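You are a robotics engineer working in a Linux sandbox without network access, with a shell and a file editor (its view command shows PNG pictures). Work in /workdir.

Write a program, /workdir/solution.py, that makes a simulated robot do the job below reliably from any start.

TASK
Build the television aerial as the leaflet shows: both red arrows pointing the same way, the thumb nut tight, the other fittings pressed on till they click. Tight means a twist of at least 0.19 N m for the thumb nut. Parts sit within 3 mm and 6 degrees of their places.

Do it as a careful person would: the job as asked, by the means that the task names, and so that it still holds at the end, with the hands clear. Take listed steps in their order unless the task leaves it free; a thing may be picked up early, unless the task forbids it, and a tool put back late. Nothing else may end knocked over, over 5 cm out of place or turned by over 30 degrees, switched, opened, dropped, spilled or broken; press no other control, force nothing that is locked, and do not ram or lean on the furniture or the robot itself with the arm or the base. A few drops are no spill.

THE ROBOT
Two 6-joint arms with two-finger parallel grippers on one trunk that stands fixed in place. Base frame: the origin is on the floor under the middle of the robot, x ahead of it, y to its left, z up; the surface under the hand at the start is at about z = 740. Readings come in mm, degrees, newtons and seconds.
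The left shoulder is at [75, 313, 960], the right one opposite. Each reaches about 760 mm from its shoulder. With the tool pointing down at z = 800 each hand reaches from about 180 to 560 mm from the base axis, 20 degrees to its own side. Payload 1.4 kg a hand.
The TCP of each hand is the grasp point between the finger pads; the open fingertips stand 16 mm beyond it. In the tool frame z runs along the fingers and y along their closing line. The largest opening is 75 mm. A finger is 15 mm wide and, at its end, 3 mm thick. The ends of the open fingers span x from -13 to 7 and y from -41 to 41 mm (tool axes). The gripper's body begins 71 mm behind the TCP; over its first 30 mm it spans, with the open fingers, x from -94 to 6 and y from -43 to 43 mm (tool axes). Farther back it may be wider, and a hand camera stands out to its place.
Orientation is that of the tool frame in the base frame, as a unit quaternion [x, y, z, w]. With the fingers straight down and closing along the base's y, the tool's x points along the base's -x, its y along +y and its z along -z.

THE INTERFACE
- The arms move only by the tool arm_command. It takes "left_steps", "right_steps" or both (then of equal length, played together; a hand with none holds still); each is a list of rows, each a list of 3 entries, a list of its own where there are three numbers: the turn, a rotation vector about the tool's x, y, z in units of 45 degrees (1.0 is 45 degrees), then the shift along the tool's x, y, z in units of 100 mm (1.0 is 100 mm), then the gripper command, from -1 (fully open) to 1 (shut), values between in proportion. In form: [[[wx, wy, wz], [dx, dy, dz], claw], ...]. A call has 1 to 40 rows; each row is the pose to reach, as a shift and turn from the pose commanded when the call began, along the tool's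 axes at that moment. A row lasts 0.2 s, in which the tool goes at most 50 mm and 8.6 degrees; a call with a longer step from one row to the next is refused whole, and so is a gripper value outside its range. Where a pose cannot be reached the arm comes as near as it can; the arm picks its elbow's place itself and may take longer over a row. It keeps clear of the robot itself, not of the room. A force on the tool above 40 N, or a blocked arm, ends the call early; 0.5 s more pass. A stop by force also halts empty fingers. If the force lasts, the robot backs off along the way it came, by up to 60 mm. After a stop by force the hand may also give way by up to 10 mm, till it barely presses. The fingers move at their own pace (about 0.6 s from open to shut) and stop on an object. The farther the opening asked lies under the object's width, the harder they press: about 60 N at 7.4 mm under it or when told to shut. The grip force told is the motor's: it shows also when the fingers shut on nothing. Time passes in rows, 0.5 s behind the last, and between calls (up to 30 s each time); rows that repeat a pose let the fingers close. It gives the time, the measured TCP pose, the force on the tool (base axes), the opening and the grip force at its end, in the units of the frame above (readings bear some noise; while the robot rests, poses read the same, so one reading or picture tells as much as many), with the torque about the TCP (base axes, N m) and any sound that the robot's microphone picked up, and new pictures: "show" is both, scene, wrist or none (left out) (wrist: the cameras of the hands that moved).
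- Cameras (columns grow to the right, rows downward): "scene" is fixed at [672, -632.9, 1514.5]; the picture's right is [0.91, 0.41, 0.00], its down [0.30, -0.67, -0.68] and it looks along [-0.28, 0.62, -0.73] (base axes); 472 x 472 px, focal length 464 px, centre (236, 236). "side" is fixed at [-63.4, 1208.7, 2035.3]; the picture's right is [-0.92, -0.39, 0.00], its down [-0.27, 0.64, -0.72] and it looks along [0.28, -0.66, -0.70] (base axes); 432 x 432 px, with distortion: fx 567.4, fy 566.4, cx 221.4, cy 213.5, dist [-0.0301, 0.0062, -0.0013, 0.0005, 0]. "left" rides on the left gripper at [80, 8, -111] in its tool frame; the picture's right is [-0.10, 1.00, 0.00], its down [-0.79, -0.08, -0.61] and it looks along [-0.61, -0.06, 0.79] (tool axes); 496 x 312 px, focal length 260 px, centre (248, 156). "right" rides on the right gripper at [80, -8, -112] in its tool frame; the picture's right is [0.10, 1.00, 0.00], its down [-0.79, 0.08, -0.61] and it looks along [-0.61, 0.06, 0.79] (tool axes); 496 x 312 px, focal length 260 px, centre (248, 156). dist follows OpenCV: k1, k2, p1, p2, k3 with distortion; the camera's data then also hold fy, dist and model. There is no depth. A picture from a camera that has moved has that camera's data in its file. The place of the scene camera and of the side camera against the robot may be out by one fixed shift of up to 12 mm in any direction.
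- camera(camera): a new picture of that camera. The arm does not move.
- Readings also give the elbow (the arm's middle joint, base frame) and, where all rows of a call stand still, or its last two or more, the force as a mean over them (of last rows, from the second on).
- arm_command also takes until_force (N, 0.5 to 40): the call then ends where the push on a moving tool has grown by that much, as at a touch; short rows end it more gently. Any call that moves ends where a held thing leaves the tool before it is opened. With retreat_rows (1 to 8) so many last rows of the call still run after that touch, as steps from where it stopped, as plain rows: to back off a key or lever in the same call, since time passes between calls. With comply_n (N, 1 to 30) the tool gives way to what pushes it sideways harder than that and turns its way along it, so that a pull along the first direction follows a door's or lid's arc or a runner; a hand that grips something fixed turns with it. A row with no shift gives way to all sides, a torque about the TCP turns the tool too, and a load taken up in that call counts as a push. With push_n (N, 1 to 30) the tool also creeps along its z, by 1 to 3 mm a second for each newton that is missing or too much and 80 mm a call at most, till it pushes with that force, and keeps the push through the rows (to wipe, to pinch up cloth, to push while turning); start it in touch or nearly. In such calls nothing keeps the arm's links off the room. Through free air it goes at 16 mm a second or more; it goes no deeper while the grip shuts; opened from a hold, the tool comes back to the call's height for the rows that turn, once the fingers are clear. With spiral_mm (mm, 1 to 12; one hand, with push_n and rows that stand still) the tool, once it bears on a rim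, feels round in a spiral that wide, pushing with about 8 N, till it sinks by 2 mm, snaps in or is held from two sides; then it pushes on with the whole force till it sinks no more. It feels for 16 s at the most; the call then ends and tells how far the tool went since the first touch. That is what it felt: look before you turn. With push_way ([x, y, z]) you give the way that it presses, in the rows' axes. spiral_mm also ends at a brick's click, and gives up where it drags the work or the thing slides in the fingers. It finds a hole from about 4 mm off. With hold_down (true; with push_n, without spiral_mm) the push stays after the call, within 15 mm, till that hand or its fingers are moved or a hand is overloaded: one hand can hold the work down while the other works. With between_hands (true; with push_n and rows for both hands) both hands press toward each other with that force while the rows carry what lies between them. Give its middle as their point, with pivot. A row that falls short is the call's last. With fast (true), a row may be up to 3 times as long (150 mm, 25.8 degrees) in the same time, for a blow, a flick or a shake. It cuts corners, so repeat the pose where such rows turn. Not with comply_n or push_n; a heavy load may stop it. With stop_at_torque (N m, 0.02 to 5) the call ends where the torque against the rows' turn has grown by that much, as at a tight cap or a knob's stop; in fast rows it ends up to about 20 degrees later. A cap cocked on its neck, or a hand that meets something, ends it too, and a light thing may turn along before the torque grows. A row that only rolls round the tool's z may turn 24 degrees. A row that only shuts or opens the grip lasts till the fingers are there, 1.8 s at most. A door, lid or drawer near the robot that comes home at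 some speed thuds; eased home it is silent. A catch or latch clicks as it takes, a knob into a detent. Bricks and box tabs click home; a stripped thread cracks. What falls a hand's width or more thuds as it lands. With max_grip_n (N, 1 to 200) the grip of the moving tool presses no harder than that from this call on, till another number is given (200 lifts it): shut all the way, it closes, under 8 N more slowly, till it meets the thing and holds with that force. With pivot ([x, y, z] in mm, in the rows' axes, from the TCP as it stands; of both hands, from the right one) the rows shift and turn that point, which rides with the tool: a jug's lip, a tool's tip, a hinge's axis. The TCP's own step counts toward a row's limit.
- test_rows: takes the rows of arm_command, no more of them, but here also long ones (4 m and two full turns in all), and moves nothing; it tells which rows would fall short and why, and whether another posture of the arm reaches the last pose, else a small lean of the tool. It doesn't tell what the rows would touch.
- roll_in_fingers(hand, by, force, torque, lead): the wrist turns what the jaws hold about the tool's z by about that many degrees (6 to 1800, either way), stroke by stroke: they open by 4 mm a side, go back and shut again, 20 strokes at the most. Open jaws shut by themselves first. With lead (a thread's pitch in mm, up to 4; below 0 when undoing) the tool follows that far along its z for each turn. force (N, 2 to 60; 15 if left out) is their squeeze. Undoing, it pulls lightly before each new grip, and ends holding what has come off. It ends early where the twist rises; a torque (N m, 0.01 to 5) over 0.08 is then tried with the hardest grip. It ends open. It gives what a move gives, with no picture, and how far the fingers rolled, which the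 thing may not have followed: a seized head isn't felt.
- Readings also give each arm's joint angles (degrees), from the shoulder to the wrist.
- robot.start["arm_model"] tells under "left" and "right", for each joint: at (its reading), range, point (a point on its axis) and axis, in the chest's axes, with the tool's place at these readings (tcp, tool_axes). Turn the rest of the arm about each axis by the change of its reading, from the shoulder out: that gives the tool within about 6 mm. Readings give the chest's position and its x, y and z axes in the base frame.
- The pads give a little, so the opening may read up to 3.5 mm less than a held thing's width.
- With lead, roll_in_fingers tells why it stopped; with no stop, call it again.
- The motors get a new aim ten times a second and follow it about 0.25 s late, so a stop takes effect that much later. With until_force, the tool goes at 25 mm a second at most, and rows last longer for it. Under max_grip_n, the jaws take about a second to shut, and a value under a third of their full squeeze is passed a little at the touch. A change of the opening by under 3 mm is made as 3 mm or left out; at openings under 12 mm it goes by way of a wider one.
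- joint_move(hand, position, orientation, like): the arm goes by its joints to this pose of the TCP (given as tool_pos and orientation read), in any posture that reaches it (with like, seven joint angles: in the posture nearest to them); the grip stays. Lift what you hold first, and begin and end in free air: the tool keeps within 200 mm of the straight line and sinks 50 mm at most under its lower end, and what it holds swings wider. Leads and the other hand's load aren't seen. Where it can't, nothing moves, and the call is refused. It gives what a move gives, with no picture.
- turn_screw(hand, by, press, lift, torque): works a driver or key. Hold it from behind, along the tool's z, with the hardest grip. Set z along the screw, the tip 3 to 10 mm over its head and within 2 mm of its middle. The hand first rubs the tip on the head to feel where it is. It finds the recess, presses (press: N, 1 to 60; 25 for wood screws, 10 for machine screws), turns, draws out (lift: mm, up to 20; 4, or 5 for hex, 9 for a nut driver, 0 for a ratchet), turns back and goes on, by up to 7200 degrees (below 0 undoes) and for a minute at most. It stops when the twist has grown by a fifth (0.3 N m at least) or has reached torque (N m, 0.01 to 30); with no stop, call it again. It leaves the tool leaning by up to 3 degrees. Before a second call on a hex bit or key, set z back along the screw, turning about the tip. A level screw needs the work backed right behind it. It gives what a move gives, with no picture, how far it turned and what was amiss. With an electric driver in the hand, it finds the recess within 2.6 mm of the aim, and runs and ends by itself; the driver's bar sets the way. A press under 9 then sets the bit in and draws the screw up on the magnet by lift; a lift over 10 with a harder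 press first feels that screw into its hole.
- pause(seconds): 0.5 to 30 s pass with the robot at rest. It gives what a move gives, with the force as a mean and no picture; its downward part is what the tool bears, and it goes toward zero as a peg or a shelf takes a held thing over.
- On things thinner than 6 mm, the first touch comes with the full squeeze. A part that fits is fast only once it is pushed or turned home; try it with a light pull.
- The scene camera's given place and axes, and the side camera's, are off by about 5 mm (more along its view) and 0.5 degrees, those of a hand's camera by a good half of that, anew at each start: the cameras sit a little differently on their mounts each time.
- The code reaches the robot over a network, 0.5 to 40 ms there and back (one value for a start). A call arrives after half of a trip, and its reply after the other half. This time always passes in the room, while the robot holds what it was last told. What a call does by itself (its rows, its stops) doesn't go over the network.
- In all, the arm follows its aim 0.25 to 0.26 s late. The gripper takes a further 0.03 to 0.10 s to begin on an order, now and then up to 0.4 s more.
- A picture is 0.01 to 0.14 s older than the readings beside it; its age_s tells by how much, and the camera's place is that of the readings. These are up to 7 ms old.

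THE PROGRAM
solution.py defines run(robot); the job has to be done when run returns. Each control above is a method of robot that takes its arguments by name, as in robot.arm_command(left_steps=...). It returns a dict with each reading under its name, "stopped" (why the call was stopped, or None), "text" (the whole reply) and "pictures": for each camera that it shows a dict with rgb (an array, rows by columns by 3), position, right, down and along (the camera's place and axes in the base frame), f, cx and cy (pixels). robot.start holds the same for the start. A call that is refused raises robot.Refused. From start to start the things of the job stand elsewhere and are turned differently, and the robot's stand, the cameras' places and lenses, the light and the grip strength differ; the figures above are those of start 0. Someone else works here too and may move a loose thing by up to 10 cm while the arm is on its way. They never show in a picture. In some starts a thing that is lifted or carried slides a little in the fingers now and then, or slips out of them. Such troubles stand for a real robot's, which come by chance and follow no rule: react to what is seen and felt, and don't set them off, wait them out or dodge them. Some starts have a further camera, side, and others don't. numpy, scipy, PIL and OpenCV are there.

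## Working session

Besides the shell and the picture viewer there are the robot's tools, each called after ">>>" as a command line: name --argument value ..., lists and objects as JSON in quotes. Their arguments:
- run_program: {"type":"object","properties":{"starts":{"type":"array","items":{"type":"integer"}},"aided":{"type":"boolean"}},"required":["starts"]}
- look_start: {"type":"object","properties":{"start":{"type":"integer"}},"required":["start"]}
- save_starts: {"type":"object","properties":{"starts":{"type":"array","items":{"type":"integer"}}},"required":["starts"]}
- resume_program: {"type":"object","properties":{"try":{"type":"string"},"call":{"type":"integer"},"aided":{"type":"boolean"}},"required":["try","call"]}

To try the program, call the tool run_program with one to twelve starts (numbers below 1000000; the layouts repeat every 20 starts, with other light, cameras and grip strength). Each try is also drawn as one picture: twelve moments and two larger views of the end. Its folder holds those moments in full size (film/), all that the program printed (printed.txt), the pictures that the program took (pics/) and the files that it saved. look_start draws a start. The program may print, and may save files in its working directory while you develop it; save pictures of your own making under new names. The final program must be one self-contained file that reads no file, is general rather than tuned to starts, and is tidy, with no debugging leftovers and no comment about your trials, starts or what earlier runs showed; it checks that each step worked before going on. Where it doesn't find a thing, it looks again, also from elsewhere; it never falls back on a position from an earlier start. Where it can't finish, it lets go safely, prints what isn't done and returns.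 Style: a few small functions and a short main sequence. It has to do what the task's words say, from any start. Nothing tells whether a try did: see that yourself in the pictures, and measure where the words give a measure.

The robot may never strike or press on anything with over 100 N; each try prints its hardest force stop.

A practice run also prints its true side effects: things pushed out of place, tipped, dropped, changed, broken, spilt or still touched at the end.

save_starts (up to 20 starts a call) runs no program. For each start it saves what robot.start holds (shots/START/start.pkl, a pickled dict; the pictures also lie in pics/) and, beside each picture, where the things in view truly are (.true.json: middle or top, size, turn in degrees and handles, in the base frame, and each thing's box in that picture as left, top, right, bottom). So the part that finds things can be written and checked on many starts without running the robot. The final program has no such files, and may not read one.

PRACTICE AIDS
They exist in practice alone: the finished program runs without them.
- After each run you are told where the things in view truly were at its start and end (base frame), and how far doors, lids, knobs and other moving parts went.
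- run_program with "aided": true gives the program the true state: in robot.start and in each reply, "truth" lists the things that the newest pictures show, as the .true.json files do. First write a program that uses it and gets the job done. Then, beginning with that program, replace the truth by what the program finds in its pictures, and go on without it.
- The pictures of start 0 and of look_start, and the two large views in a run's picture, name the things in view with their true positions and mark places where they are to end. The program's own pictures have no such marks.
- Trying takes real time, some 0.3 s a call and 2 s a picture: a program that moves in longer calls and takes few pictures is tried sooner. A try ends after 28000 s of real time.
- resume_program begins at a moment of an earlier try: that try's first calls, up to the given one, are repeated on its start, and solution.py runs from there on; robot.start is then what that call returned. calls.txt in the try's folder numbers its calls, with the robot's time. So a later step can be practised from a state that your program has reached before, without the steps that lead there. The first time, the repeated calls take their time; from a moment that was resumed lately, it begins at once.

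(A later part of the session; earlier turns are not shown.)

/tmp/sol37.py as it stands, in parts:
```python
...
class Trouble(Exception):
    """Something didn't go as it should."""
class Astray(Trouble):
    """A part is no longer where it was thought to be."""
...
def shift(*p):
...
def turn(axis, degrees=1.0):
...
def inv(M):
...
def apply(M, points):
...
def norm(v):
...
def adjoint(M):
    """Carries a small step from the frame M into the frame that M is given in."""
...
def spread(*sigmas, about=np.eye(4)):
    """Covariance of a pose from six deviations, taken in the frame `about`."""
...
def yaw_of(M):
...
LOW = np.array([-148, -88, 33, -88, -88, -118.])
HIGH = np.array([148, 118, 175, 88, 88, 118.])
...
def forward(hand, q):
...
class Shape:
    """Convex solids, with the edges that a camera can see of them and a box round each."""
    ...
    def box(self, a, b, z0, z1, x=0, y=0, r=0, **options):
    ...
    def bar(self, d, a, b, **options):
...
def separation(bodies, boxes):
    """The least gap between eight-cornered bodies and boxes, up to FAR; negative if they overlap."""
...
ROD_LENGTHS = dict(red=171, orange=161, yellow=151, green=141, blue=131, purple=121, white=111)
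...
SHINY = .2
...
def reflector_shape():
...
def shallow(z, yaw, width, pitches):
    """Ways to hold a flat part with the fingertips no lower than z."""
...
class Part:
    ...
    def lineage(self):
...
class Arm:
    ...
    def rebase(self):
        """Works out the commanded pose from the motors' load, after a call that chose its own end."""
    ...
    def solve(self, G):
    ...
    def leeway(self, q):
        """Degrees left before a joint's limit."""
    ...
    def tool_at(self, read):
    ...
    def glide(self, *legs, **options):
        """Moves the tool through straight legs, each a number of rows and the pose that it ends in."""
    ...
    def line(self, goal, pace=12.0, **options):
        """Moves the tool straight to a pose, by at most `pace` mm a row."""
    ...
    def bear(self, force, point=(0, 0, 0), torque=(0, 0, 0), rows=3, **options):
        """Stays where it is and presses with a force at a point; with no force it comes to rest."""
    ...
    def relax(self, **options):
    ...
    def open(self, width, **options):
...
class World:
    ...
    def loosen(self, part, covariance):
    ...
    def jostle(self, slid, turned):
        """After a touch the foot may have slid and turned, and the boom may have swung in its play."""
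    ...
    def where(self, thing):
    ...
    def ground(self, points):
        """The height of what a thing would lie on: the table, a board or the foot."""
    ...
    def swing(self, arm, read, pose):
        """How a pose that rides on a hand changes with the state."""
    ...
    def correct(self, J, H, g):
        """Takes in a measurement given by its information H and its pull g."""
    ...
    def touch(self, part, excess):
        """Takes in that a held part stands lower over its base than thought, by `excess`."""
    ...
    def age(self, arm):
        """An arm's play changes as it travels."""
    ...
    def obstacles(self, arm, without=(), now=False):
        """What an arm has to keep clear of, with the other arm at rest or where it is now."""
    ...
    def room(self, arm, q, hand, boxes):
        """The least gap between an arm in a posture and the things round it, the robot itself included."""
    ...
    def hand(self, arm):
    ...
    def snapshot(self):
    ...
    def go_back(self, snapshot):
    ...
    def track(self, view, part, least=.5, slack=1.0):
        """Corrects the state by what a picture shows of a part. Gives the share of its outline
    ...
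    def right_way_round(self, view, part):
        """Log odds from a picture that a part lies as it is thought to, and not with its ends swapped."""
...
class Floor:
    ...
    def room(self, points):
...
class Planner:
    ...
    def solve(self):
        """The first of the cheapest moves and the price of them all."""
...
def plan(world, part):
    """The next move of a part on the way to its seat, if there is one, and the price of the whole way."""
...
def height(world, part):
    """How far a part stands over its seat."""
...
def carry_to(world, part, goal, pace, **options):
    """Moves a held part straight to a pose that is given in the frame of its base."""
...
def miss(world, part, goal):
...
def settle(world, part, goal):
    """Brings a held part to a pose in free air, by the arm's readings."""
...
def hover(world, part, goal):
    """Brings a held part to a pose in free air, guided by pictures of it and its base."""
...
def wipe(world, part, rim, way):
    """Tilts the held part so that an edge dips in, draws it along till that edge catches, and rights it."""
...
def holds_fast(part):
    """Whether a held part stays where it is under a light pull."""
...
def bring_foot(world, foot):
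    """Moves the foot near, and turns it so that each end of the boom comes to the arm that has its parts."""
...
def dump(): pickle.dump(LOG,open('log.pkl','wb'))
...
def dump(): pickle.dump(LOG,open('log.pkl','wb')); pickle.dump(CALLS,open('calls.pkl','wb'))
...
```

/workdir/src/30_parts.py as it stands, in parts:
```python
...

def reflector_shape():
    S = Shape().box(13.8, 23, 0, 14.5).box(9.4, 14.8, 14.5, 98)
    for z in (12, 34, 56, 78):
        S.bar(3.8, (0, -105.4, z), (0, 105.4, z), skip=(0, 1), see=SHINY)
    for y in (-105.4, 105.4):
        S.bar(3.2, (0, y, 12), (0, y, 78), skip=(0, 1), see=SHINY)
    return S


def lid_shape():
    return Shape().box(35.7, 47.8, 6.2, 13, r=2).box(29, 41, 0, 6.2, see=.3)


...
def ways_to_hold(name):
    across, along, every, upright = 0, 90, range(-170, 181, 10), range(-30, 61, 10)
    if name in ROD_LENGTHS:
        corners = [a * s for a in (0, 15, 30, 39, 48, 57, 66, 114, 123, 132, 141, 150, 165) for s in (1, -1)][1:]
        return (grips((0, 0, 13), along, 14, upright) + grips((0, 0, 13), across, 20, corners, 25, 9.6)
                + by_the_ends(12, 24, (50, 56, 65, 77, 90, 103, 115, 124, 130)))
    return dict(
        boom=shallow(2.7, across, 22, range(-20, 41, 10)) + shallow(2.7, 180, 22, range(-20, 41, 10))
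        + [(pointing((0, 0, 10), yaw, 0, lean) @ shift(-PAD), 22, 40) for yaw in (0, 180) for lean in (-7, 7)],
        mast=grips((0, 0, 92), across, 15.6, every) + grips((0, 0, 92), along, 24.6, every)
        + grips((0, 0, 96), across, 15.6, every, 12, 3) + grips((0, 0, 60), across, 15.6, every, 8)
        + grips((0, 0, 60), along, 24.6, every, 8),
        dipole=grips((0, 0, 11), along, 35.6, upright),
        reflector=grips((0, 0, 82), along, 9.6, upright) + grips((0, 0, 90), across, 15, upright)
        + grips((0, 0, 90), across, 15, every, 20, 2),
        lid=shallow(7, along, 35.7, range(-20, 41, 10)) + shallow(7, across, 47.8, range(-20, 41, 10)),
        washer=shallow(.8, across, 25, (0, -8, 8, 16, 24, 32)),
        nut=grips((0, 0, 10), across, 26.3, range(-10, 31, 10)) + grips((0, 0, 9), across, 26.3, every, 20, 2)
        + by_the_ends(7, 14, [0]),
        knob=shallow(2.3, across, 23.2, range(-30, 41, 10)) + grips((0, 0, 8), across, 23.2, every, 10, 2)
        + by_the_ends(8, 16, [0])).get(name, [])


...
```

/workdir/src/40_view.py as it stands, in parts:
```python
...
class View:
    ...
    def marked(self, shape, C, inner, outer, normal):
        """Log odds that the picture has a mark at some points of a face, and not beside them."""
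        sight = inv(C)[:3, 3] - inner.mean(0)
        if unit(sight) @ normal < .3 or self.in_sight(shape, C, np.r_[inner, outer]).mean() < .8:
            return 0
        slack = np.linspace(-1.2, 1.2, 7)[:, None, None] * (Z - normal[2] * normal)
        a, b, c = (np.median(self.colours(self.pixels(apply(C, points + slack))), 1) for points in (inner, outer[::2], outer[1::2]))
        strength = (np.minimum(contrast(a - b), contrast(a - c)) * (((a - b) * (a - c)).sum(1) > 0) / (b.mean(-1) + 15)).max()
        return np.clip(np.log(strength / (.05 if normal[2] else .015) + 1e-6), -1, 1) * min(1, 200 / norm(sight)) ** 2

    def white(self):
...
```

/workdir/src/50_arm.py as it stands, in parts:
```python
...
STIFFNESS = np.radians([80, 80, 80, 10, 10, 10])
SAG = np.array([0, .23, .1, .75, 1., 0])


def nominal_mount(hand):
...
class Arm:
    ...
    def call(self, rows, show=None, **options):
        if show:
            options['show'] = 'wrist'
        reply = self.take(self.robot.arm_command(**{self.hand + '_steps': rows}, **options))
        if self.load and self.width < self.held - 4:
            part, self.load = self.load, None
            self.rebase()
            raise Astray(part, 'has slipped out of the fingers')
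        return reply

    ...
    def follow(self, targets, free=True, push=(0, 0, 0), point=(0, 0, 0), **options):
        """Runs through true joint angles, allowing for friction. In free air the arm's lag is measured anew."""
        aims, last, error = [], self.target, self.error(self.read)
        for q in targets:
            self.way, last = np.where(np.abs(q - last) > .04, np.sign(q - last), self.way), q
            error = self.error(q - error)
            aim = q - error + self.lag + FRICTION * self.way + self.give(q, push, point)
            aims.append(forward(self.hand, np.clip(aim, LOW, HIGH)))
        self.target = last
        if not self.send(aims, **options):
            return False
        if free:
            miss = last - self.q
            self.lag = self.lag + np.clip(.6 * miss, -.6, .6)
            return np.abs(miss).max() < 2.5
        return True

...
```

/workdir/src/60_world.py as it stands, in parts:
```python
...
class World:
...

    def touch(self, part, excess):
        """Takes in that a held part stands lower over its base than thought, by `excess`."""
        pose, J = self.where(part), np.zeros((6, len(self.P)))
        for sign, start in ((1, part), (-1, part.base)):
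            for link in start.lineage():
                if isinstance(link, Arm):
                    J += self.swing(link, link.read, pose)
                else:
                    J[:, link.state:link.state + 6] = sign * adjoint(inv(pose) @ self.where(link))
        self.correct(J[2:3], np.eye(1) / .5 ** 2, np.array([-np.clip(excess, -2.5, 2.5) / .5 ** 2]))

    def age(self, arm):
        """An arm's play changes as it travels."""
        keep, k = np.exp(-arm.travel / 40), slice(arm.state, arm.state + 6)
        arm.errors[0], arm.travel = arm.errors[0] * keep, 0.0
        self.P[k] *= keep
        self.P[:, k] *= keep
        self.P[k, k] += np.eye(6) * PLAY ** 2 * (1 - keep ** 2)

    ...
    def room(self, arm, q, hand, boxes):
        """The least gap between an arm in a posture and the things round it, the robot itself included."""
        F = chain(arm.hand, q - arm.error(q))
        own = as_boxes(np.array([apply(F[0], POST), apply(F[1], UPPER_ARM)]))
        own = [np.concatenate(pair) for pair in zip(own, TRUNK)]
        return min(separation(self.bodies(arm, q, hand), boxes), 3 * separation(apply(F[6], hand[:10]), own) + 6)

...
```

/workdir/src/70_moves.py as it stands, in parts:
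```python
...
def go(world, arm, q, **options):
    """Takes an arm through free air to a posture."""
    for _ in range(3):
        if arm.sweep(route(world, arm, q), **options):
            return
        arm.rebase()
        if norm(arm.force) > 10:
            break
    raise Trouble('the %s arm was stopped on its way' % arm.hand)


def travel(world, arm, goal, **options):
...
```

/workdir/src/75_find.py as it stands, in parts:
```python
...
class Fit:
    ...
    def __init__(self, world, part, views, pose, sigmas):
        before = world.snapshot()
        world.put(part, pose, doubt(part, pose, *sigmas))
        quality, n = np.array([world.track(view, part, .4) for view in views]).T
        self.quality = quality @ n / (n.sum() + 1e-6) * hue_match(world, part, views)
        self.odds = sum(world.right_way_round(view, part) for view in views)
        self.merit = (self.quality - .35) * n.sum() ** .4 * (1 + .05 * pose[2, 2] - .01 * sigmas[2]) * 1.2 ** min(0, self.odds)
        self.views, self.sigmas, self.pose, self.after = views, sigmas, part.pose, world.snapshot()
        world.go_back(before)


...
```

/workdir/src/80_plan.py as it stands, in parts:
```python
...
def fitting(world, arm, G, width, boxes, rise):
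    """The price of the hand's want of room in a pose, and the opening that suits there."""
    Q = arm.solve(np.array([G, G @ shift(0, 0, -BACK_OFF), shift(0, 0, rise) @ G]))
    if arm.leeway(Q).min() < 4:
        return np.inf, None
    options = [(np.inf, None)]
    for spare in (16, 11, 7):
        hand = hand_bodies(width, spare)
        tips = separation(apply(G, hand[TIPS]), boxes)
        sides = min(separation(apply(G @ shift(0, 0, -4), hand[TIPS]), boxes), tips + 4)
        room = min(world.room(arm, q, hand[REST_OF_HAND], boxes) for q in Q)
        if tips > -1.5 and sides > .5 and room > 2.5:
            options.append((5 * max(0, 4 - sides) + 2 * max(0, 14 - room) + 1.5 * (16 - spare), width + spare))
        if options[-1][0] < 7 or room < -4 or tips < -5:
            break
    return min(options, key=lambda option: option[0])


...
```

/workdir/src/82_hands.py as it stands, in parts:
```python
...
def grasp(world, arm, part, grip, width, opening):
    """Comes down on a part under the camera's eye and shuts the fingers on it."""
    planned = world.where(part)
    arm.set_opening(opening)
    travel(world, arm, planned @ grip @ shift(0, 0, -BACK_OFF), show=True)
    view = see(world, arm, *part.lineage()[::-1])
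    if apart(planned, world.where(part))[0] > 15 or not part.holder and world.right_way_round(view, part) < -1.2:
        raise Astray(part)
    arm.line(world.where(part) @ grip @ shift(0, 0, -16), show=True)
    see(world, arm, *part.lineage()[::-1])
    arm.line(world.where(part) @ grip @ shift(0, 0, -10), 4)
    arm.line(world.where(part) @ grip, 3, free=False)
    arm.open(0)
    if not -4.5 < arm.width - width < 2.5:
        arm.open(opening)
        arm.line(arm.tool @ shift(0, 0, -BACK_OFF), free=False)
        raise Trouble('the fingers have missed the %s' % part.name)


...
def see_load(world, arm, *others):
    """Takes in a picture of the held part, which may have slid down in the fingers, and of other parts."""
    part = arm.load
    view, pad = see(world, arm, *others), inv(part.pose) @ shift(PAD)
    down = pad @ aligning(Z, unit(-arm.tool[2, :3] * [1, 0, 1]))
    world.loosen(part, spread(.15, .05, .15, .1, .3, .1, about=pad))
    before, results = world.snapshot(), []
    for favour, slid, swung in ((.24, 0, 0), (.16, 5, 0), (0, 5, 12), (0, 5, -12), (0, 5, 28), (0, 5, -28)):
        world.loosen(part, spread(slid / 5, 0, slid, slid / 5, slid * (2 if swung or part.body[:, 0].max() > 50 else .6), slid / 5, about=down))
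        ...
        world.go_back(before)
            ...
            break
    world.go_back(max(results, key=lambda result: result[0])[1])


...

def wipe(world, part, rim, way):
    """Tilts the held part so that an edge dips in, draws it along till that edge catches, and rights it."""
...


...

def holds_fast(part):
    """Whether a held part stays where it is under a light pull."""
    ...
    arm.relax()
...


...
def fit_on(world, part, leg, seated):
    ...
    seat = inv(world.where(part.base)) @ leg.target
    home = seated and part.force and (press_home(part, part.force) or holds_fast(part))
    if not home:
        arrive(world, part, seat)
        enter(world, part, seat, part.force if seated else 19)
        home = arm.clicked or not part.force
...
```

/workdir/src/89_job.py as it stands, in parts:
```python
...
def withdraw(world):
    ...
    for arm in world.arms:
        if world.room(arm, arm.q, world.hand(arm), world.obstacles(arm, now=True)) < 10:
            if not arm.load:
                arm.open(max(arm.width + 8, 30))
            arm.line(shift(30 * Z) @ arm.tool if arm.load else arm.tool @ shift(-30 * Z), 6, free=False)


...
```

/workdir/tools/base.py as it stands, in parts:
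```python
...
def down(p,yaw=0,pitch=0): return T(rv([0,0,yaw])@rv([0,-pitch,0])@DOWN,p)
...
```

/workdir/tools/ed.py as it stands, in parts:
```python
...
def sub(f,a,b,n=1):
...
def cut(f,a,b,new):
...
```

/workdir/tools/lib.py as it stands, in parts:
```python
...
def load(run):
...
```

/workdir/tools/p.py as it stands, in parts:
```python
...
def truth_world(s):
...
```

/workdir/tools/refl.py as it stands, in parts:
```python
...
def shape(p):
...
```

```bash
cd /workdir && cat > /tmp/seg21 <<'E'
grep -v "survey" runs/037_start21/log.txt | sed 's/  */ /g; s/\[ /[/g' | awk '/plan blue/{f=1} f{print} f&&/SITS blue/{exit}' | cut -c1-150
E
bash /tmp/seg21 | tail -42; ./seg 27 "plan reflector" "NOTHING" 170 | head -44
```

```text
1053.9 plan blue left final 14 [30, 30] [24. 30. 120. 23. -18. -64.] [-20. 42. 68. 51. -3. -9.] cpu0.1
1061.0 see #143 blue0.83
1062.4 see #144 blue0.78
1066.0 hold 13.2 [0. -0.5 0. ] [0. 0.15 -0.05 0.05 -0. 0. ]
1068.4 load #145 blue0.73 [0.15 0.32 0.76 -0.83 -0.65 -0.16] 13.2
1074.0 load #146 foot0.83 mast0.68 boom0.81 blue0.78 [0.17 1.16 -3.05 0.71 -0.68 -0.14] 13.2 (array([3.1, -1.1, -0.7]),)
1075.5 load #147 foot0.78 mast0.63 boom0.80 blue0.75 [0.18 1.3 -3.23 0.7 -0.62 -0.15] 13.2 (array([2.4, -1.3, -1. ]),)
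1078.7 above [-0.04 -0.23 -1.86 0.13 -0.23 0.45] [-0.07 0.24 -0.84 0.74 -0.07 0.42]
1081.0 rim [-0.29 1.64 4.68] -> [-0.35 0.5 5.79] [-0.4 0. 0.4]
1093.8 wiped [1.87 1.85 6.52 0.86 -0.46 -0.09] [-1.8 0.7 1.6]
1093.8 rim [1.87 1.85 6.52] -> [1.87 1.89 6.45] [-1.8 0.7 1.6]
1096.2 load #148 foot0.84 mast0.62 boom0.79 blue0.76 [0.13 0.38 -2.47 0.56 -0.52 -0.2 ] 13.2 (array([1.8, -0.4, 0.3]),)
1097.6 above [-0.18 0.42 1.09 0.22 -0.06 -0.14] [-0.05 0.2 -0.14 0.17 -0.08 -0.17]
1105.8 wiped [-0.75 1.82 6.16 0.76 0.12 0.47] [-3.1 1.2 1.6]
1105.8 rim [-0.75 1.82 6.16] -> [-0.75 1.71 6.28] [-3.1 1.2 1.6]
1115.4 wiped [0.06 1.32 5.27 0.68 -0.17 0.19] [0.7 -0.8 2.9]
1117.8 load #149 foot0.82 mast0.67 boom0.80 blue0.76 [0.14 0.41 -2.5 0.59 -0.54 -0.22] 13.2 (array([1.6, -0.3, -0.5]),)
1120.7 above [-0.12 -0.31 -0.3 -0.13 -0.03 -0.14] [-0.03 -0.07 0.07 -0.12 -0.1 -0.15]
1130.1 wiped [0.88 1.42 5.41 0.78 0.03 0.08] [3.4 -1.2 2.1]
1139.8 wiped [-1.05 0.77 5.65 0.91 -0.16 -0.07] [-2. 1.6 1.5]
1142.3 load #150 foot0.81 mast0.63 boom0.80 blue0.78 [0.15 0.49 -2.57 0.59 -0.56 -0.24] 13.2 (array([2.3, -1. , -0.2]),)
1143.7 above [-0.22 0.05 0.58 0.11 -0.04 -0.04] [-0.04 0.16 -0.15 0.12 -0.04 -0.07]
1151.8 wiped [0.24 -0.93 5.53 0.36 -0.2 0.39] [-0.9 -1.4 3.3]
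1162.5 wiped [1.07 2.81 5.96 0.9 0.07 -0.16] [1.2 -0.5 1.8]
1164.9 load #151 foot0.83 mast0.70 boom0.79 blue0.76 [0.16 0.53 -2.65 0.55 -0.57 -0.25] 13.2 (array([1.7, -0.6, -0.1]),)
1166.6 above [0.06 0.3 0.6 0.18 -0.24 0.18] [-0.08 0.2 -0.23 0.24 -0.16 0.17]
1175.0 wiped [1.72 1.33 0.15 0.05 -0.05 -0.25] [-4.7 2.1 0.3]
1181.4 ! left None ['heard: snap'] False [1.1 0.4 15. ] 13.2
1182.8 pressed True [2. 1.34 -0.29 -0.28 -0.33 -0.17]
1182.8 entered [2. 1.34 -0.29 -0.28 -0.33 -0.17] [4.5 -0.9 1.3]
1186.1 confirm True #152 foot0.79 mast0.72 boom0.80 blue0.82 [0.1 -0.12 -0.09 -0.12 -0.21 0.16]
1186.1 SITS blue(511 134 882 y79 t1) T(512 133 882 y-101 t0 z870) [0.1 -0.12 -0.09 -0.12 -0.21 0.16]
 683.7 plan reflector right final 9.6 [25.6 25.6] [-7 55 56 67 20 82] [22 26 78 58 2 8] cpu0.0
 687.5 see #91 refl0.64
 688.9 see #92 refl0.65
 692.6 hold 9.1 [-1 0.4 -0.8] [0 -0.39 -2.97 -0.18 -0 -0 ]
 695.3 load #93 refl0.66 [0.49 0.73 -0.33 0.43 -0.22 -0.54] 9.1
 701.3 load #94 mast0.95 boom0.77 refl0.57 [-0.11 -0.53 -0.51 -0.6 0.16 -0.33] 9.1 E[1.7 -0.4 3.9]
 703.0 load #95 mast0.90 boom0.77 refl0.56 [-0.3 -1.07 -0.65 -1.1 0.27 -0.19] 9.1 E[1.4 -0.3 4 ]
 707.0 above [0.22 -1.55 -1.56 -0.18 0.01 0.04] [0.02 0.16 -0.55 0.22 0.06 0.05]
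 709.4 rim [-0.11 -1.39 4.85] -> [0.05 -2.14 5.92] [1 0 3.6]
 723.3 wiped [0.07 4.41 11.08 1.74 0 -0.08] [-2.2 0.3 5.9]
 726.0 load #96 mast0.91 boom0.77 refl0.57 [-0.42 -1.93 -0.32 -1.31 0.37 -0.06] 9.1 E[1  -0.9 4.2]
 727.2 load #97 mast0.94 boom0.78 refl0.57 [-0.5 -1.88 -0.52 -1.32 0.42 0.06] 9.1 E[1  -0.7 4.1]
 728.5 load #98 mast0.92 boom0.77 refl0.54 [-0.57 -1.73 -0.61 -1.36 0.45 0.16] 9.1 E[1  -0.9 3.8]
 733.4 above [-0.87 2.48 1.99 0.48 0.24 -0.02] [0.04 0.07 0.26 0.18 0.16 -0.05]
 745.1 wiped [-1.36 1.92 10.23 1.17 0.26 0.11] [-1.6 0 7.5]
 758.3 wiped [-1.76 1.71 10.18 1.21 0.64 -0.06] [1.3 0.2 9.8]
 760.8 load #99 mast0.96 boom0.76 refl0.56 [-0.71 -1.73 -0.63 -1.46 0.54 0.16] 9.1 E[0.8 -0.5 3.7]
 765.7 above [-0.54 2.05 1.71 0.49 0.07 0.08] [-0.03 0.17 0.05 0.28 0.01 0.04]
 777.5 wiped [1.81 1.74 9.74 1.03 -0.23 0.15] [0.6 1.3 12.2]
 790.6 wiped [0.04 1.13 9.26 0.81 -0.27 -0.21] [-1 0.3 12.5]
 793.1 load #100 mast0.95 boom0.76 refl0.55 [-0.78 -1.76 -0.65 -1.58 0.59 0.19] 9.1 E[1.8 -0.5 3.4]
 798.0 above [-0.11 1.41 1.45 0.35 0.07 0.16] [0.04 0.16 0.03 0.18 0.09 0.17]
 809.7 wiped [-1.92 0.72 9.9 1.14 0.83 0.08] [-0.8 -1.6 15.8]
 822.8 wiped [1.24 1.11 9.59 1.29 0.12 0.07] [0.1 -0.5 17.6]
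 825.3 load #101 mast0.95 boom0.74 refl0.60 [-0.75 -1.78 -0.73 -1.64 0.57 0.19] 9.1 E[1.1 -0.4 3.8]
 830.2 above [1.25 1.38 2.31 0.48 0.02 -0.17] [0.17 0.35 -0.07 0.2 -0.05 0.01]
 841.8 wiped [18.15 2.03 -1.61 -0.08 -4.01 -0.1 ] [-0.1 -1.7 14.6]
 852.4 pressed False [100.19 -67.64 -119.95 -18.23 -24.04 -1.37]
 852.4 entered [100.19 -67.64 -119.95 -18.23 -24.04 -1.37] [0.3 4.3 16 ]
 867.7 confirm False #104 refl0.10 [0 0 2 0 0 0]
 867.7 TROUBLE the reflector isn't where it was reflector(454 -145 921 y98 t2) T(428 -212 746 y-125 t91 z735)
 891.1 examine True reflector(428 -210 747 y-114 t92) T(428 -212 746 y-125 t91 z735) #109 q0.57 lead2.46 odds0.0 n3
 891.1 TROUBLE no way was found to move the reflector reflector(428 -210 747 y-114 t92) T(428 -212 746 y-125 t91 z735)
 905.8 examine True reflector(427 -209 747 y-119 t91) T(428 -212 746 y-125 t91 z735) #112 q0.59 lead3.04 odds0.0 n3
 905.8 TROUBLE no way was found to move the reflector reflector(427 -209 747 y-119 t91) T(428 -212 746 y-125 t91 z735)
 913.3 examine True reflector(428 -210 747 y-117 t91) T(428 -212 746 y-125 t91 z735) #114 q0.62 lead2.95 odds0.0 n2
 913.3 TROUBLE no way was found to move the reflector reflector(428 -210 747 y-117 t91) T(428 -212 746 y-125 t91 z735)
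 928.7 examine True reflector(427 -210 746 y-120 t91) T(428 -212 746 y-125 t91 z735) #117 q0.60 lead2.69 odds0.0 n3
 928.7 TROUBLE no way was found to move the reflector reflector(427 -210 746 y-120 t91) T(428 -212 746 y-125 t91 z735)
 935.9 examine True reflector(428 -211 746 y-122 t91) T(428 -212 746 y-125 t91 z735) #119 q0.62 lead2.94 odds0.0 n2
 935.9 TROUBLE no way was found to move the reflector reflector(428 -211 746 y-122 t91) T(428 -212 746 y-125 t91 z735)
 950.7 examine True reflector(427 -210 746 y-119 t91) T(428 -212 746 y-125 t91 z735) #122 q0.59 lead3.62 odds0.0 n3
 950.7 TROUBLE no way was found to move the reflector reflector(427 -210 746 y-119 t91) T(428 -212 746 y-125 t91 z735)
 958.3 examine True reflector(428 -210 746 y-118 t91) T(428 -212 746 y-125 t91 z735) #124 q0.64 lead2.74 odds0.0 n2
```

```bash
cd /workdir && cp -r src /tmp/src_037 && cat tools/ed.py && cat > /tmp/e1.py <<'E'
exec(open('/workdir/tools/ed.py').read())
# A
sub('50',"""            aims.append(forward(self.hand, np.clip(aim, LOW, HIGH)))
""","""            aim += max(0, LOW[2] - aim[2]) * BEND
            aims.append(forward(self.hand, np.clip(aim, LOW, HIGH)))
""")
sub('50',"""SAG = np.array([0, .23, .1, .75, 1., 0])
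""","""SAG = np.array([0, .23, .1, .75, 1., 0])
BEND = np.array([0, -.49, 1, -.51, 0, 0])
""")
sub('50',"""            miss = last - self.q
            self.lag = self.lag + np.clip(.6 * miss, -.6, .6)
            return np.abs(miss).max() < 2.5
""","""            miss = np.abs(last - self.q).max()
            self.lag = self.lag + .6 * (last - self.q) / max(1, miss)
            self.lag /= max(1, np.abs(self.lag).max() / 1.8)
            return miss < 2.5
""")
sub('50','''        """Runs through true joint angles, allowing for friction. In free air the arm's lag is measured anew."""
''','''        """Runs through true joint angles, allowing for friction. What is out of reach is given up in reach,
        not in height. In free air the arm's lag is measured anew."""
''')
# H
sub('50',"""        if self.load and self.width < self.held - 4:
            part, self.load = self.load, None
            self.rebase()
            raise Astray(part, 'has slipped out of the fingers')
""","""        if self.load and self.width < max(self.held - 4, EMPTY):
            part, self.load = self.load, None
            self.rebase()
            if self.width > EMPTY:
                self.load, self.held = part, self.width
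            raise Astray(part, 'has slipped')
""")
sub('50',"""BEND = np.array""","""EMPTY = 1.5
BEND = np.array""")
sub('89',"""        if world.room(arm, arm.q, world.hand(arm), world.obstacles(arm, now=True)) < 10:
            if not arm.load:
                arm.open(max(arm.width + 8, 30))
            arm.line(""","""        arm.rebase()
        near = world.room(arm, arm.q, world.hand(arm), world.obstacles(arm, now=True)) < 10
        if not arm.load and (near or arm.claw == 1):
            arm.open(max(arm.width + 8, 30))
        if near:
            arm.line(""")
# D
cut('30',"def reflector_shape():","def lid_shape","""def reflector_shape():
    S = Shape().box(13.5, 23.4, 0, 15.3).box(9.2, 14.8, 15.3, 97.6)
    for z in (11.6, 34, 56, 78):
        S.bar(3.8, (0, -106, z), (0, 106, z), skip=(0, 1), see=SHINY)
    for y in (-103.8, 103.8):
        S.bar(3.2, (0, y, 11.6), (0, y, 78), skip=(0, 1), see=SHINY)
    return S


""")
# C
sub('30',"knob=shallow(2.3,","knob=shallow(4.5,")
# F
sub('40',"""        return np.clip(np.log(strength / (.05 if normal[2] else .015) + 1e-6), -1, 1) * min(1, 200 / norm(sight)) ** 2
""","""        faintest, weight = (.05, 1.5) if normal[2] else (.015, .4)
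        return np.clip(np.log(strength / faintest + 1e-6), -weight, weight) * min(1, 200 / norm(sight)) ** 2
""")
sub('75',"""        quality, n = np.array([world.track(view, part, .4) for view in views]).T
""","""        quality, n, odds = np.array([(*world.track(view, part, .4), world.right_way_round(view, part)) for view in views]).T
""")
sub('75',"""        self.odds = sum(world.right_way_round(view, part) for view in views)
""","""        self.odds = odds.sum()
""")
sub('75',"1.2 ** min(0, self.odds)","1.5 ** min(0, self.odds)")
# G
sub('60',"3 * separation(apply(F[6], hand[:10]), own) + 6)","2 * separation(apply(F[6], hand[:10]), own) + 3)")
sub('80',"options.append((5 * max(0, 4 - sides) + 2 * max(0, 14 - room) + 1.5 * (16 - spare), width + spare))",
 "price = 5 * max(0, 4 - sides) + 2 * max(0, 14 - room) + 6 * max(0, 8 - room) + 1.5 * (16 - spare)\n            options.append((price, width + spare))")
sub('82',"""    arm.line(world.where(part) @ grip, 3, free=False)
    arm.open(0)
    if not -4.5 < arm.width - width < 2.5:
""","""    if arm.line(world.where(part) @ grip, 3, free=False):
        arm.open(0)
    if not -4.5 < arm.width - width < 2.5:
""")
# E
cut('82',"    for favour, slid, swung in","    world.go_back(max(results","""    for favour, slid, swung in ((.24, 0, 0), (.16, 3, 0), (.13, 9, 0), (0, 3, 12), (0, 3, -12), (0, 3, 28), (0, 3, -28)):
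        if swung and max(result[0] for result in results) > .86:
            break
        if slid:
            world.loosen(part, spread(1, 0, 5 if swung else 3, 1, 10 if swung or part.body[:, 0].max() > 50 else 3, 1, about=down))
        part.pose = part.pose @ shift(slid * down[:3, 2]) @ pad @ turn(Y, swung) @ inv(pad)
        results.append((favour + world.track(view, part, .4 * part.plain)[0] / part.plain, world.snapshot()))
        world.go_back(before)
""")
# B
cut('60',"    def touch(self","    def age(",'''    def touch(self, part, read):
        """Takes in that a held part stood on the rim of its seat when the arm had these readings."""
        pose, J = part.holder.tool_at(read) @ part.pose, np.zeros((6, len(self.P)))
        excess = (inv(self.where(part.base) @ part.seat) @ pose)[2, 3] - part.depth
        for sign, start in ((1, part), (-1, part.base)):
            for link in start.lineage():
                if isinstance(link, Arm):
                    J += self.swing(link, read, pose)
                else:
                    J[:, link.state:link.state + 6] = sign * adjoint(inv(pose) @ self.where(link))
        self.loosen(part, spread(0, 0, abs(excess) / 2, 0, 0, 0))
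        self.correct(J[2:3], np.eye(1) / .5 ** 2, np.array([-excess / .5 ** 2]))

''')
cut('82',"def wipe(","def holds_fast",'''def wipes(world, part, seat):
    """Ways of wiping the held part over the rim of its seat, as poses: it is tilted so that an edge dips in,
    drawn along till that edge catches, and righted."""
    arm, level = part.holder, np.eye(4)
    for k in range(8):
        way, aside = apply(turn(Z, 45 + 90 * k + 45 * (k // 4)), [X, 1.5 * (k // 4) * Y])
        tilt = turn(np.cross(Z, way), -6 if part.name in ('mast', 'lid') else 6)
        poses = np.array([seat @ shift(aside + along * way + (part.depth + up) * Z) @ M for along, up, M in (
            (1.8, 4.5, tilt), (1.8, -4, tilt), (-6, -4, tilt), (-4, -5, level), (0, -6.5, level))])
        if arm.leeway(arm.solve(world.where(part.base) @ poses @ inv(part.pose))).min() > 0:
            yield poses


def goes_in(world, part, seat):
    """Presses the held part home, unless it has come down on the rim or beside it. Tells whether it is down."""
    if norm(miss(world, part, seat)[:2]) > 6 or height(world, part) > max(part.depth - .6, 4.4):
        return False
    if height(world, part) < part.depth - 2:
        carry_to(world, part, seat @ shift(-2.5 * Z), 2, free=False)
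    return press_home(world, part) or -5 < height(world, part) < min(2 + part.depth / 4, part.depth - 3)


def enter(world, part, seat):
    """Lowers the held part onto its seat and presses it home. Where it lands on the rim,
    that tells its true height, and it is wiped over the rim from one side after another."""
    arm = part.holder
    arm.clicked = False
    carry_to(world, part, seat @ shift(0, 0, part.depth - 8), 1.2, free=False)
    if goes_in(world, part, seat):
        return
    for k, poses in enumerate(wipes(world, part, seat)):
        landing, excess = arm.read, height(world, part) - part.depth
        if excess > 8:
            break
        world.jostle(.2, .2)
        arm.line(shift((6 + max(0, -excess)) * Z) @ arm.tool, 3, free=False)
        if k % 2:
            hover(world, part, seat @ shift(0, 0, part.depth + 4 + max(0, excess)))
        if excess > -3:
            world.touch(part, landing)
        settle(world, part, poses[0])
        arm.glide(*zip((7, 12, 6, 5), world.where(part.base) @ poses[1:] @ inv(part.pose)), free=False)
        if goes_in(world, part, seat):
            return
    raise Trouble("the %s doesn't go in" % part.name)


def press_home(world, part):
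    """Presses harder and harder till the part clicks; a part without a catch is pressed lightly."""
    arm = part.holder
    for force in (8, 11, 13, 15, 17, 19, 22, 26) if part.force else (3, 5):
        if arm.clicked or force > max(part.force, 5) or height(world, part) < -6 or not arm.bear(-force * Z, part.pose[:3, 3]):
            break
    arm.relax()
    return arm.clicked


''')
sub('82',"(press_home(part, part.force) or holds_fast(part))","(press_home(world, part) or holds_fast(part))")
sub('82',"enter(world, part, seat, part.force if seated else 19)","enter(world, part, seat)")
E
python /tmp/e1.py; git -C /workdir status 2>/dev/null | head -2; cat tools/p.py tools/q.py tools/st.py par rp
```

```text
import glob as _G
def _file(f,a):
    fs=[f] if f.endswith('.py') else _G.glob('/workdir/src/%s*.py'%f)+sorted(_G.glob('/workdir/src/*.py'))
    for g in fs:
        if a in open(g).read(): return g
    print('NOT FOUND',f,repr(a[:70]))
def sub(f,a,b,n=1):
    f=_file(f,a)
    if f: s=open(f).read(); open(f,'w').write(s.replace(a,b,n))
def cut(f,a,b,new):
    f=_file(f,a)
    if f:
        s=open(f).read(); i=s.index(a); j=s.find(b,i+1) if b else len(s)
        if j<0: print('END NOT FOUND',f,b)
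        else: open(f,'w').write(s[:i]+new+s[j:])
exec(open('/workdir/tools/lib.py').read())
import sys,time
def truth_world(s):
    th=all_truth(records(s)); w=World(Fake(0,s)); K=w.parts
    for a in w.arms: a.read=rest(a.hand); a.errors*=0
    for n,t in th.items():
        M=truth_pose(n,t)
        if t['tilt']:
            M=turn(Z,t['yaw'])@turn(Y,t['tilt'])@shift(-K[n].middle); M=shift(t['centre'])@M
            M[2,3]+=max(0,740-apply(M,K[n].body)[:,2].min())
        w.put(K[n],M,np.eye(6))
    w.put(K['fittings board'],shift(*th['mast']['centre'][:2],740)@turn(Z,th['reflector']['yaw'])@shift(55,-80.3,0),np.eye(6))
    up=[n for n in ROD_LENGTHS if n in th and not th[n]['tilt']]; slot=dict(blue=-126,yellow=-84,red=-42,purple=0,green=42,orange=84,white=126)
    n=up[0]; w.put(K['rod board'],shift(*th[n]['centre'][:2],740)@turn(Z,np.median([th[k]['yaw'] for k in up]))@shift(-slot[n],0,0),np.eye(6))
    mark_out(w); return w,th
def slide_foot(world,path,arm,grip,width,opening):
    world.parts['foot'].pose=standing(path[-1]); out.append('%s%d(%d,%d,%d)'%(arm.hand[0].upper(),np.degrees(np.arccos(-grip[2,2])),*path[-1]))
if __name__=='__main__':
  for s in map(int,sys.argv[1:]):
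    w,th=truth_world(s); K=w.parts; out=[]; t0=time.time()
    for n in ['mast','foot','knob','boom','washer','nut','dipole','reflector','lid',*ROD_LENGTHS]:
        p=K[n]
        if n=='foot': bring_foot(w,p); continue
        if p.pose is None: continue
        txt=''
        for k in range(5):
            leg=plan(w,p)[0]
            if not leg: txt+='FAIL'; break
            sl=lambda M:np.degrees(np.arccos(-(M@leg.grip)[2,2]))
            txt+='%s%d>%d%s'%(leg.arm.hand[0].upper(),sl(p.pose),sl(leg.target),'y' if leg.width==20 else '')
            if leg.settled is None: break
            p.pose=leg.settled; txt+='(%d,%d)'%tuple(p.pose[:2,3])
        p.pose,p.holder,p.fitted=p.seat,p.base,True; out.append(n[:3]+':'+txt)
    print(s%20,'%ds'%(time.time()-t0),*out,flush=True)
exec(open('/workdir/tools/p.py').read().split("if __name__")[0])
def why(s,name,side,hand):
    global out
    w,th=truth_world(s); K=w.parts; out=[]
    for n in ['mast','foot','knob','boom','washer','nut','dipole','reflector','lid',*ROD_LENGTHS]:
        p=K[n]
        if n=='foot': K['foot'].pose=standing(np.array(FOOT,float)); continue
        if n==name: break
        p.pose,p.holder,p.fitted=p.seat,p.base,True
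    P=Planner(w,p,[w.where(p),w.where(p.base)@p.seat]+waystations(w,p)); print(s,name,p.pose[:3,3],'y%d'%yaw_of(p.pose),p.pose[:3,2],'foot',K['foot'].pose[:2,3],round(yaw_of(K['foot'].pose)),P.prices.shape)
    pose=side; n=0
    for arm,o,k in sorted(np.argwhere(P.prices[side,pose]<1e3),key=lambda i:P.prices[side,pose][tuple(i)]):
        a=w.arms[arm]; G=P.poses[pose,o]@P.grips[k]; wd=P.ways[k][1]; Q=a.solve(np.array([G,G@shift(0,0,-45),shift(0,0,26)@G])); h=hand_bodies(wd,7)
        if a.hand[0] in hand and n<7: n+=1; print('  ',side,a.hand[0],wd,G[:3,2].round(1),round(P.prices[side,pose,arm,o,k]),np.round(fitting(w,a,G,wd,P.boxes[arm],26)[0]),'lee%.0f'%a.leeway(Q).min(),np.array([separation(B[None],P.boxes[arm]) for B in w.bodies(a,Q[0],h)]).round().astype(int))
    print(P.solve()[1],len(P.openings))
for arg in sys.argv[1:]:
    s,n,side,hand,*FOOT=arg.split(':'); why(int(s),n,int(side),hand)
# st.py: state(file) -> world, without robot
import sys,glob,pickle
exec(''.join(open(f).read() for f in sorted(glob.glob('/workdir/src/[1-8]*.py'))))
np.set_printoptions(precision=2,suppress=True,linewidth=200)
class Fake:
    start=pickle.load(open('/workdir/shots/0/start.pkl','rb'))
def state(f):
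    w=World(Fake); S=pickle.load(open(f,'rb')); w.P,w.area,w.fence=S['P'],S['area'],S['fence']
    for a,d in zip(w.arms,S['arms']): vars(a).update(d)
    for n,(pose,last,h,*f) in S['parts'].items(): p=w.parts[n]; p.pose,p.last,p.holder,p.fitted=pose,last,h and w.parts[h],f[0] if f else bool(h)
    return w
#!/bin/bash
# par script args... : splits args over two processes
export OMP_NUM_THREADS=1 OPENBLAS_NUM_THREADS=1
s=$1; shift; a=(); b=(); k=0; for x in "$@"; do if ((k++%2)); then b+=($x); else a+=($x); fi; done
python $s ${a[@]} > /tmp/o1 2>&1 & python $s ${b[@]} > /tmp/o2 2>&1; wait; cat /tmp/o1 /tmp/o2
#!/bin/bash
# rp pattern starts... : replays
p=$1; shift; export OMP_NUM_THREADS=1 OPENBLAS_NUM_THREADS=1
printf '%s\n' "$@" | xargs -P2 -I{} sh -c "python /workdir/tools/replay.py \$(echo {} | tr @ ' ') > /tmp/rp_{}.txt 2>&1"
for s in "$@"; do echo "== $s"; grep "$p\|END\|Error\|Trouble" /tmp/rp_$s.txt | grep -v '^  File\|^    [a-z~]' | sed 's/  */ /g; s/\[ /[/g' | cut -c1-${W:-150}; done
```

```bash
cd /workdir && cat > tools/fall.py <<'E'
# fall.py starts... : planner on random fallen poses
exec(open('/workdir/tools/p.py').read().split("if __name__")[0])
import os
ONLY=os.environ.get('ONLY','').split(); N=int(os.environ.get('N',2))
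def world_at(s):
    global out
    out=[]; w,th=truth_world(s); K=w.parts; f='/tmp/foot_%d.pkl'%(s%20)
    for n in ['mast','foot','knob','boom','washer','nut','dipole','reflector','lid',*ROD_LENGTHS]:
        p=K[n]
        if n=='foot':
            if os.path.exists(f): p.pose=pickle.load(open(f,'rb'))
            else: bring_foot(w,p); pickle.dump(p.pose,open(f,'wb'))
            continue
        if p.pose is not None: yield w,p
        p.pose,p.holder,p.fitted=p.seat,p.base,True
def fallen(w,p,rest,rng):
    a,b=p.pose[:3,3],(w.where(p.base)@p.seat)[:3,3]; boxes=w.obstacles(w.arms[0],[p])
    for _ in range(200):
        xy=(a+(b-a)*rng.random()+rng.normal(0,25,3))*[1,1,0]; xy[2]=w.ground(xy)
        M=shift(xy)@turn(Z,rng.uniform(0,360))@rest
        if separation(apply(shift(1.5*Z)@M,p.shape.boxes),boxes)>0: return M
if __name__=='__main__':
  for s in map(int,sys.argv[1:]):
    for w,p in world_at(s):
        if ONLY and p.name not in ONLY: continue
        home=p.pose
        for k,rest_ in enumerate(p.rests):
            for i in range(N):
                p.pose=home; M=fallen(w,p,rest_,np.random.default_rng([s,p.state,k,i]))
                if M is None: continue
                p.pose=M; t0=time.time(); leg,price=plan(w,p)
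                print(s,p.name,k,i,'FAIL' if leg is None else 'ok',round(min(price,9999)),'%.0fs'%(time.time()-t0),M[:3,3].round(),round(yaw_of(M@inv(rest_))),flush=True)
        p.pose=home
E
nproc; time (N=1 ONLY="mast knob boom washer nut dipole reflector lid red white" timeout 550 ./par tools/fall.py 20 21 22 23 24 25 26 27 > /tmp/fall.txt); awk '{k=$2" "$3; n[k]++; if($5=="FAIL")f[k]++; else p[k]+=$6; t[k]+=$7} END{for(k in n) print k, f[k]+0"/"n[k], int(p[k]/(n[k]-f[k]+1e-9)), t[k]/n[k]"s"}' /tmp/fall.txt | sort
```

```text
2
boom 0 2/8 127 0s
boom 1 8/8 0 0s
boom 2 8/8 0 0s
boom 3 8/8 0 0s
dipole 0 5/8 75 0s
dipole 1 8/8 0 0s
dipole 2 8/8 0 0s
knob 0 0/8 62 0s
knob 1 0/8 191 2.875s
knob 2 0/8 276 9.5s
lid 0 2/8 101 0.375s
lid 1 8/8 0 0s
mast 0 0/8 66 0s
mast 1 0/8 155 0.875s
mast 2 0/8 155 1s
nut 0 0/8 116 1.625s
nut 1 3/8 284 7.875s
nut 2 2/8 187 2.875s
red 0 0/8 106 0s
red 1 4/8 243 1.5s
red 2 1/8 368 2.125s
reflector 0 0/8 89 0.125s
reflector 1 1/8 188 0.125s
washer 0 3/8 97 1.375s
white 0 2/8 119 0.375s
white 1 1/8 263 1s
white 2 1/8 334 1s
real	4m14.341s
user	7m23.786s
sys	0m10.347s
```

```bash
cd /workdir && grep -H "slipped" runs/*/log.txt runs/*/printed.txt 2>/dev/null | sed 's/  */ /g' | cut -c1-200 | head -30; echo; grep -H "thud" runs/*/log.txt | sed 's/  */ /g' | cut -c1-160 | head -30; echo; ls runs | sed 's/_start/ /' | awk '{a[$1]=a[$1]" "$2} END{for(k in a) print k,a[k]}' | sort | tr '\n' ';'
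```

```text
runs/036_start20/log.txt: 358.8 TROUBLE the boom has slipped out of the fingers boom(389 155 857 y1 t7) T(376 158 749 y-1 t0 z740)
runs/036_start21/log.txt: 300.3 TROUBLE the boom has slipped out of the fingers boom(407 235 777 y0 t6) T(408 231 749 y0 t0 z740)
runs/036_start24/log.txt:1750.7 TROUBLE the white has slipped out of the fingers white(399 361 791 y60 t5) T(420 348 760 y-128 t0 z748)
runs/037_start20/log.txt: 832.3 TROUBLE the lid has slipped out of the fingers lid(416 -321 929 y106 t1) T(420 -330 754 y107 t0 z748)
runs/037_start26/log.txt: 777.2 TROUBLE the reflector has slipped out of the fingers reflector(424 -200 803 y179 t7) T(420 -199 800 y90 t8 z737)
runs/036_start20/printed.txt:Trying again: the boom has slipped out of the fingers
runs/036_start21/printed.txt:Trying again: the boom has slipped out of the fingers
runs/036_start24/printed.txt:Trying again: the white has slipped out of the fingers
runs/037_start20/printed.txt:Trying again: the lid has slipped out of the fingers
runs/037_start26/printed.txt:Trying again: the reflector has slipped out of the fingers

runs/037_start20/log.txt: 830.9 ! right stopped in row 6 (right hand): the held thing left the tool; the commanded pose is now the measured one ['heard: thud'] 

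002  1;003  0;004  4;005  4;006  12 2 4;007  6;008  3 4;009  4;010  8;011  3;012  19;013  19;014  3;015  3;016  3;017  3;018  3;019  3;020  3;021  3;022  3;023  3;024  3;025  20 21 26 27;026  22 23 24 25 28 29 30 31;027  32 33 34 35 36 37 38 39;028  20 21 23;029  20 21 23;030  20 21 23;031  20 23;032  23;033  23;034  23;035  23;036  20 21 22 23 24 25;037  20 21 22 23 26 27 28;038  21;
```

```bash
cd /workdir && for r in 036_start20:boom 036_start21:boom 036_start24:white 037_start20:lid; do d=${r%:*}; echo "== $r"; grep -B7 -A4 "slipped" runs/$d/log.txt | sed 's/  */ /g; s/\[ /[/g' | cut -c1-210; done; grep -l "left the tool" runs/*/*.txt | head -20
```

```text
== 036_start20:boom
 345.7 examine True boom(360 171 749 y0 t0) T(360 169 749 y0 t0 z740) #58 q0.72 lead2.08 odds0.0 n1
 345.7 plan boom left final 22 [38, 38] [-19. 56. 82. 61. 6. -17.] [-24. 52. 62. 68. 20. -88.] cpu0.1
 348.6 see #59 foot0.71 boom0.74
 350.0 see #60 foot0.63 boom0.72
 353.6 hold 21.7 [3.4 -0.5 0.2] [0.09 0. -1.38 0. 0.18 0. ]
 356.1 load #61 foot0.64 boom0.69 [-0.23 0.26 -1.92 0.36 -1.63 0.22] 21.3
 357.5 ! left stopped in row 3 (left hand): the held thing left the tool; the commanded pose is now the measured one [] False [-2.4 1.1 -0.9] 0.0
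 358.8 TROUBLE the boom has slipped out of the fingers boom(389 155 857 y1 t7) T(376 158 749 y-1 t0 z740)
 369.8 examine True boom(374 159 749 y-2 t1) T(376 158 749 y-1 t0 z740) #64 q0.83 lead1.53 odds0.0 n1
 369.8 plan boom right final 22 [38, 38] [61. 66. 54. 45. 26. 59.] [37. 36. 83. 34. -13. -24.] cpu0.0
 382.8 see #65 foot0.64 boom0.80
 384.2 see #66 foot0.56 boom0.79
== 036_start21:boom
 278.9 load #48 foot0.68 boom0.74 [-0.56 0.59 0.45 3.17 0.64 0.15] 21.4
 288.3 examine True boom(410 235 749 y0 t0) T(411 232 749 y0 t0 z740) #49 q0.73 lead2.02 odds0.0 n1
 288.3 plan boom left final 22 [38, 38] [-7. 43. 99. 37. 7. -7.] [-29. 51. 56. 67. -2. -108.] cpu0.1
 291.6 see #50 foot0.72 boom0.78
 293.0 see #51 foot0.69 boom0.77
 296.6 hold 21.8 [0.7 0.7 2.5] [0.58 -1.15 0.59 -7. 0.08 -0. ]
 299.0 ! left stopped in row 3 (left hand): the held thing left the tool; the commanded pose is now the measured one [] False [-1.8 0.7 -0.4] 0.0
 300.3 TROUBLE the boom has slipped out of the fingers boom(407 235 777 y0 t6) T(408 231 749 y0 t0 z740)
 311.0 examine True boom(406 233 749 y0 t0) T(408 231 749 y0 t0 z740) #54 q0.87 lead1.54 odds0.0 n1
 311.0 plan boom left final 22 [38, 38] [-9. 64. 66. 70. 3. -9.] [-22. 55. 55. 67. 20. -101.] cpu0.1
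 316.0 see #55 foot0.73 boom0.74
 317.6 see #56 foot0.67 boom0.76
== 036_start24:white
1724.8 TROUBLE the left arm was stopped on its way white(408 361 800 y60 t8) T(400 358 800 y-115 t21 z778)
1730.0 TROUBLE the left arm was stopped on its way white(410 358 799 y60 t8) T(401 354 799 y-115 t21 z777)
1734.7 TROUBLE the left arm was stopped on its way white(406 358 794 y60 t7) T(397 355 794 y-116 t20 z773)
1738.5 TROUBLE the left arm was stopped on its way white(404 359 793 y60 t7) T(396 356 793 y-115 t20 z772)
1742.4 TROUBLE the left arm was stopped on its way white(403 360 792 y60 t6) T(394 357 792 y-116 t20 z772)
1746.0 TROUBLE the left arm was stopped on its way white(400 362 791 y60 t6) T(392 358 791 y-115 t20 z772)
1749.4 ! left stopped in row 4 (left hand): the held thing left the tool; the commanded pose is now the measured one [] False [0.4 -0.2 2.3] 0.0
1750.7 TROUBLE the white has slipped out of the fingers white(399 361 791 y60 t5) T(420 348 760 y-128 t0 z748)
1759.6 examine True white(427 348 760 y50 t0) T(420 348 760 y-128 t0 z748) #211 q0.62 lead1.52 odds1.7 n1
1759.6 plan white left final 14 [30, 30] [9. 27. 123. 16. 15. 47.] [-7. 21. 99. 41. 6. 17.] cpu0.1
1763.8 see #212 foot0.68 whit0.67
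1765.3 see #213 foot0.66 whit0.66
== 037_start20:lid
 816.2 examine True lid(384 -315 754 y105 t0) T(389 -318 754 y106 t0 z748) #107 q0.70 lead2.17 odds0.0 n1
 816.2 plan lid right final 47.8 [63.8, 63.8] [-5. 28. 123. 26. 10. 69.] [34. 26. 88. 57. -6. -27.] cpu0.0
 821.1 see #108 lid0.80
 822.5 see #109 lid0.74
 826.7 hold 46.9 [-0.1 -0.7 0.8] [1.23 -0. -0.38 -0. -0.06 -0. ]
 829.1 load #110 lid0.73 [-0.88 0.14 0.13 0.29 0.51 -0.08] 46.9
 830.9 ! right stopped in row 6 (right hand): the held thing left the tool; the commanded pose is now the measured one ['heard: thud'] False [-0.3 0.2 -0.3] 0.0
 832.3 TROUBLE the lid has slipped out of the fingers lid(416 -321 929 y106 t1) T(420 -330 754 y107 t0 z748)
 836.3 examine True lid(416 -328 754 y107 t0) T(420 -330 754 y107 t0 z748) #112 q0.67 lead2.24 odds0.0 n1
 836.3 plan lid right final 47.8 [63.8, 63.8] [-11. 37. 108. 35. 0. 61.] [36. 36. 75. 70. -1. -26.] cpu0.1
 838.7 see #113 lid0.76
 840.1 see #114 lid0.79
runs/036_start20/log.txt
runs/036_start21/log.txt
runs/036_start24/log.txt
runs/037_start20/log.txt
```

```bash
cd /workdir && grep FAIL /tmp/fall.txt | grep -v "boom [123]\|dipole [12]\|lid 1" | sed 's/  */ /g' | sort -k2,3 | tr '\n' ';' ; echo; python - <<'E'
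import pickle,numpy as np
for s in range(8):
    M=pickle.load(open('/tmp/foot_%d.pkl'%s,'rb')); print(20+s,M[:2,3].round(),round(np.degrees(np.arctan2(M[1,0],M[0,0]))),end='; ')
E
```

```text
22 boom 0 0 FAIL 9999 0s [409. 49. 768.] 19;25 boom 0 0 FAIL 9999 0s [369. 5. 768.] -101;21 dipole 0 0 FAIL 9999 0s [ 489. -188. 748.] -32;22 dipole 0 0 FAIL 9999 0s [ 444. -177. 748.] 50;23 dipole 0 0 FAIL 9999 0s [ 269. -164. 740.] -83;24 dipole 0 0 FAIL 9999 0s [ 325. -122. 748.] -10;25 dipole 0 0 FAIL 9999 0s [ 415. -243. 748.] 65;24 lid 0 0 FAIL 9999 1s [286. 11. 740.] -83;26 lid 0 0 FAIL 9999 1s [372. -58. 740.] -101;20 nut 1 0 FAIL 9999 4s [413. -65. 782.] 166;22 nut 1 0 FAIL 9999 4s [447. -14. 782.] -37;25 nut 1 0 FAIL 9999 4s [ 334. -108. 754.] 113;22 nut 2 0 FAIL 9999 3s [427. -5. 781.] 155;25 nut 2 0 FAIL 9999 2s [ 316. -175. 753.] -18;20 red 1 0 FAIL 9999 1s [448. 94. 775.] -74;21 red 1 0 FAIL 9999 0s [474. 206. 747.] -38;25 red 1 0 FAIL 9999 1s [373. -30. 775.] -61;26 red 1 0 FAIL 9999 1s [415. 132. 775.] -64;27 red 2 0 FAIL 9999 0s [423. -63. 792.] -105;27 reflector 1 0 FAIL 9999 0s [ 432. -225. 747.] 61;21 washer 0 0 FAIL 9999 1s [469. -67. 768.] -4;23 washer 0 0 FAIL 9999 3s [ 231. -176. 740.] -29;26 washer 0 0 FAIL 9999 3s [358. -38. 740.] -106;23 white 0 0 FAIL 9999 0s [468. 95. 740.] -153;25 white 0 0 FAIL 9999 0s [519. 160. 740.] 171;24 white 1 0 FAIL 9999 0s [452. 261. 747.] 62;27 white 2 0 FAIL 9999 0s [579. 291. 772.] 37;
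20 [440.  25.] 66; 21 [490.  25.] 78; 22 [430.  25.] 78; 23 [360. -20.] 54; 24 [360. 130.] 66; 25 [400.  -5.] 66; 26 [400.  85.] 66; 27 [450.  10.] 78; 
```

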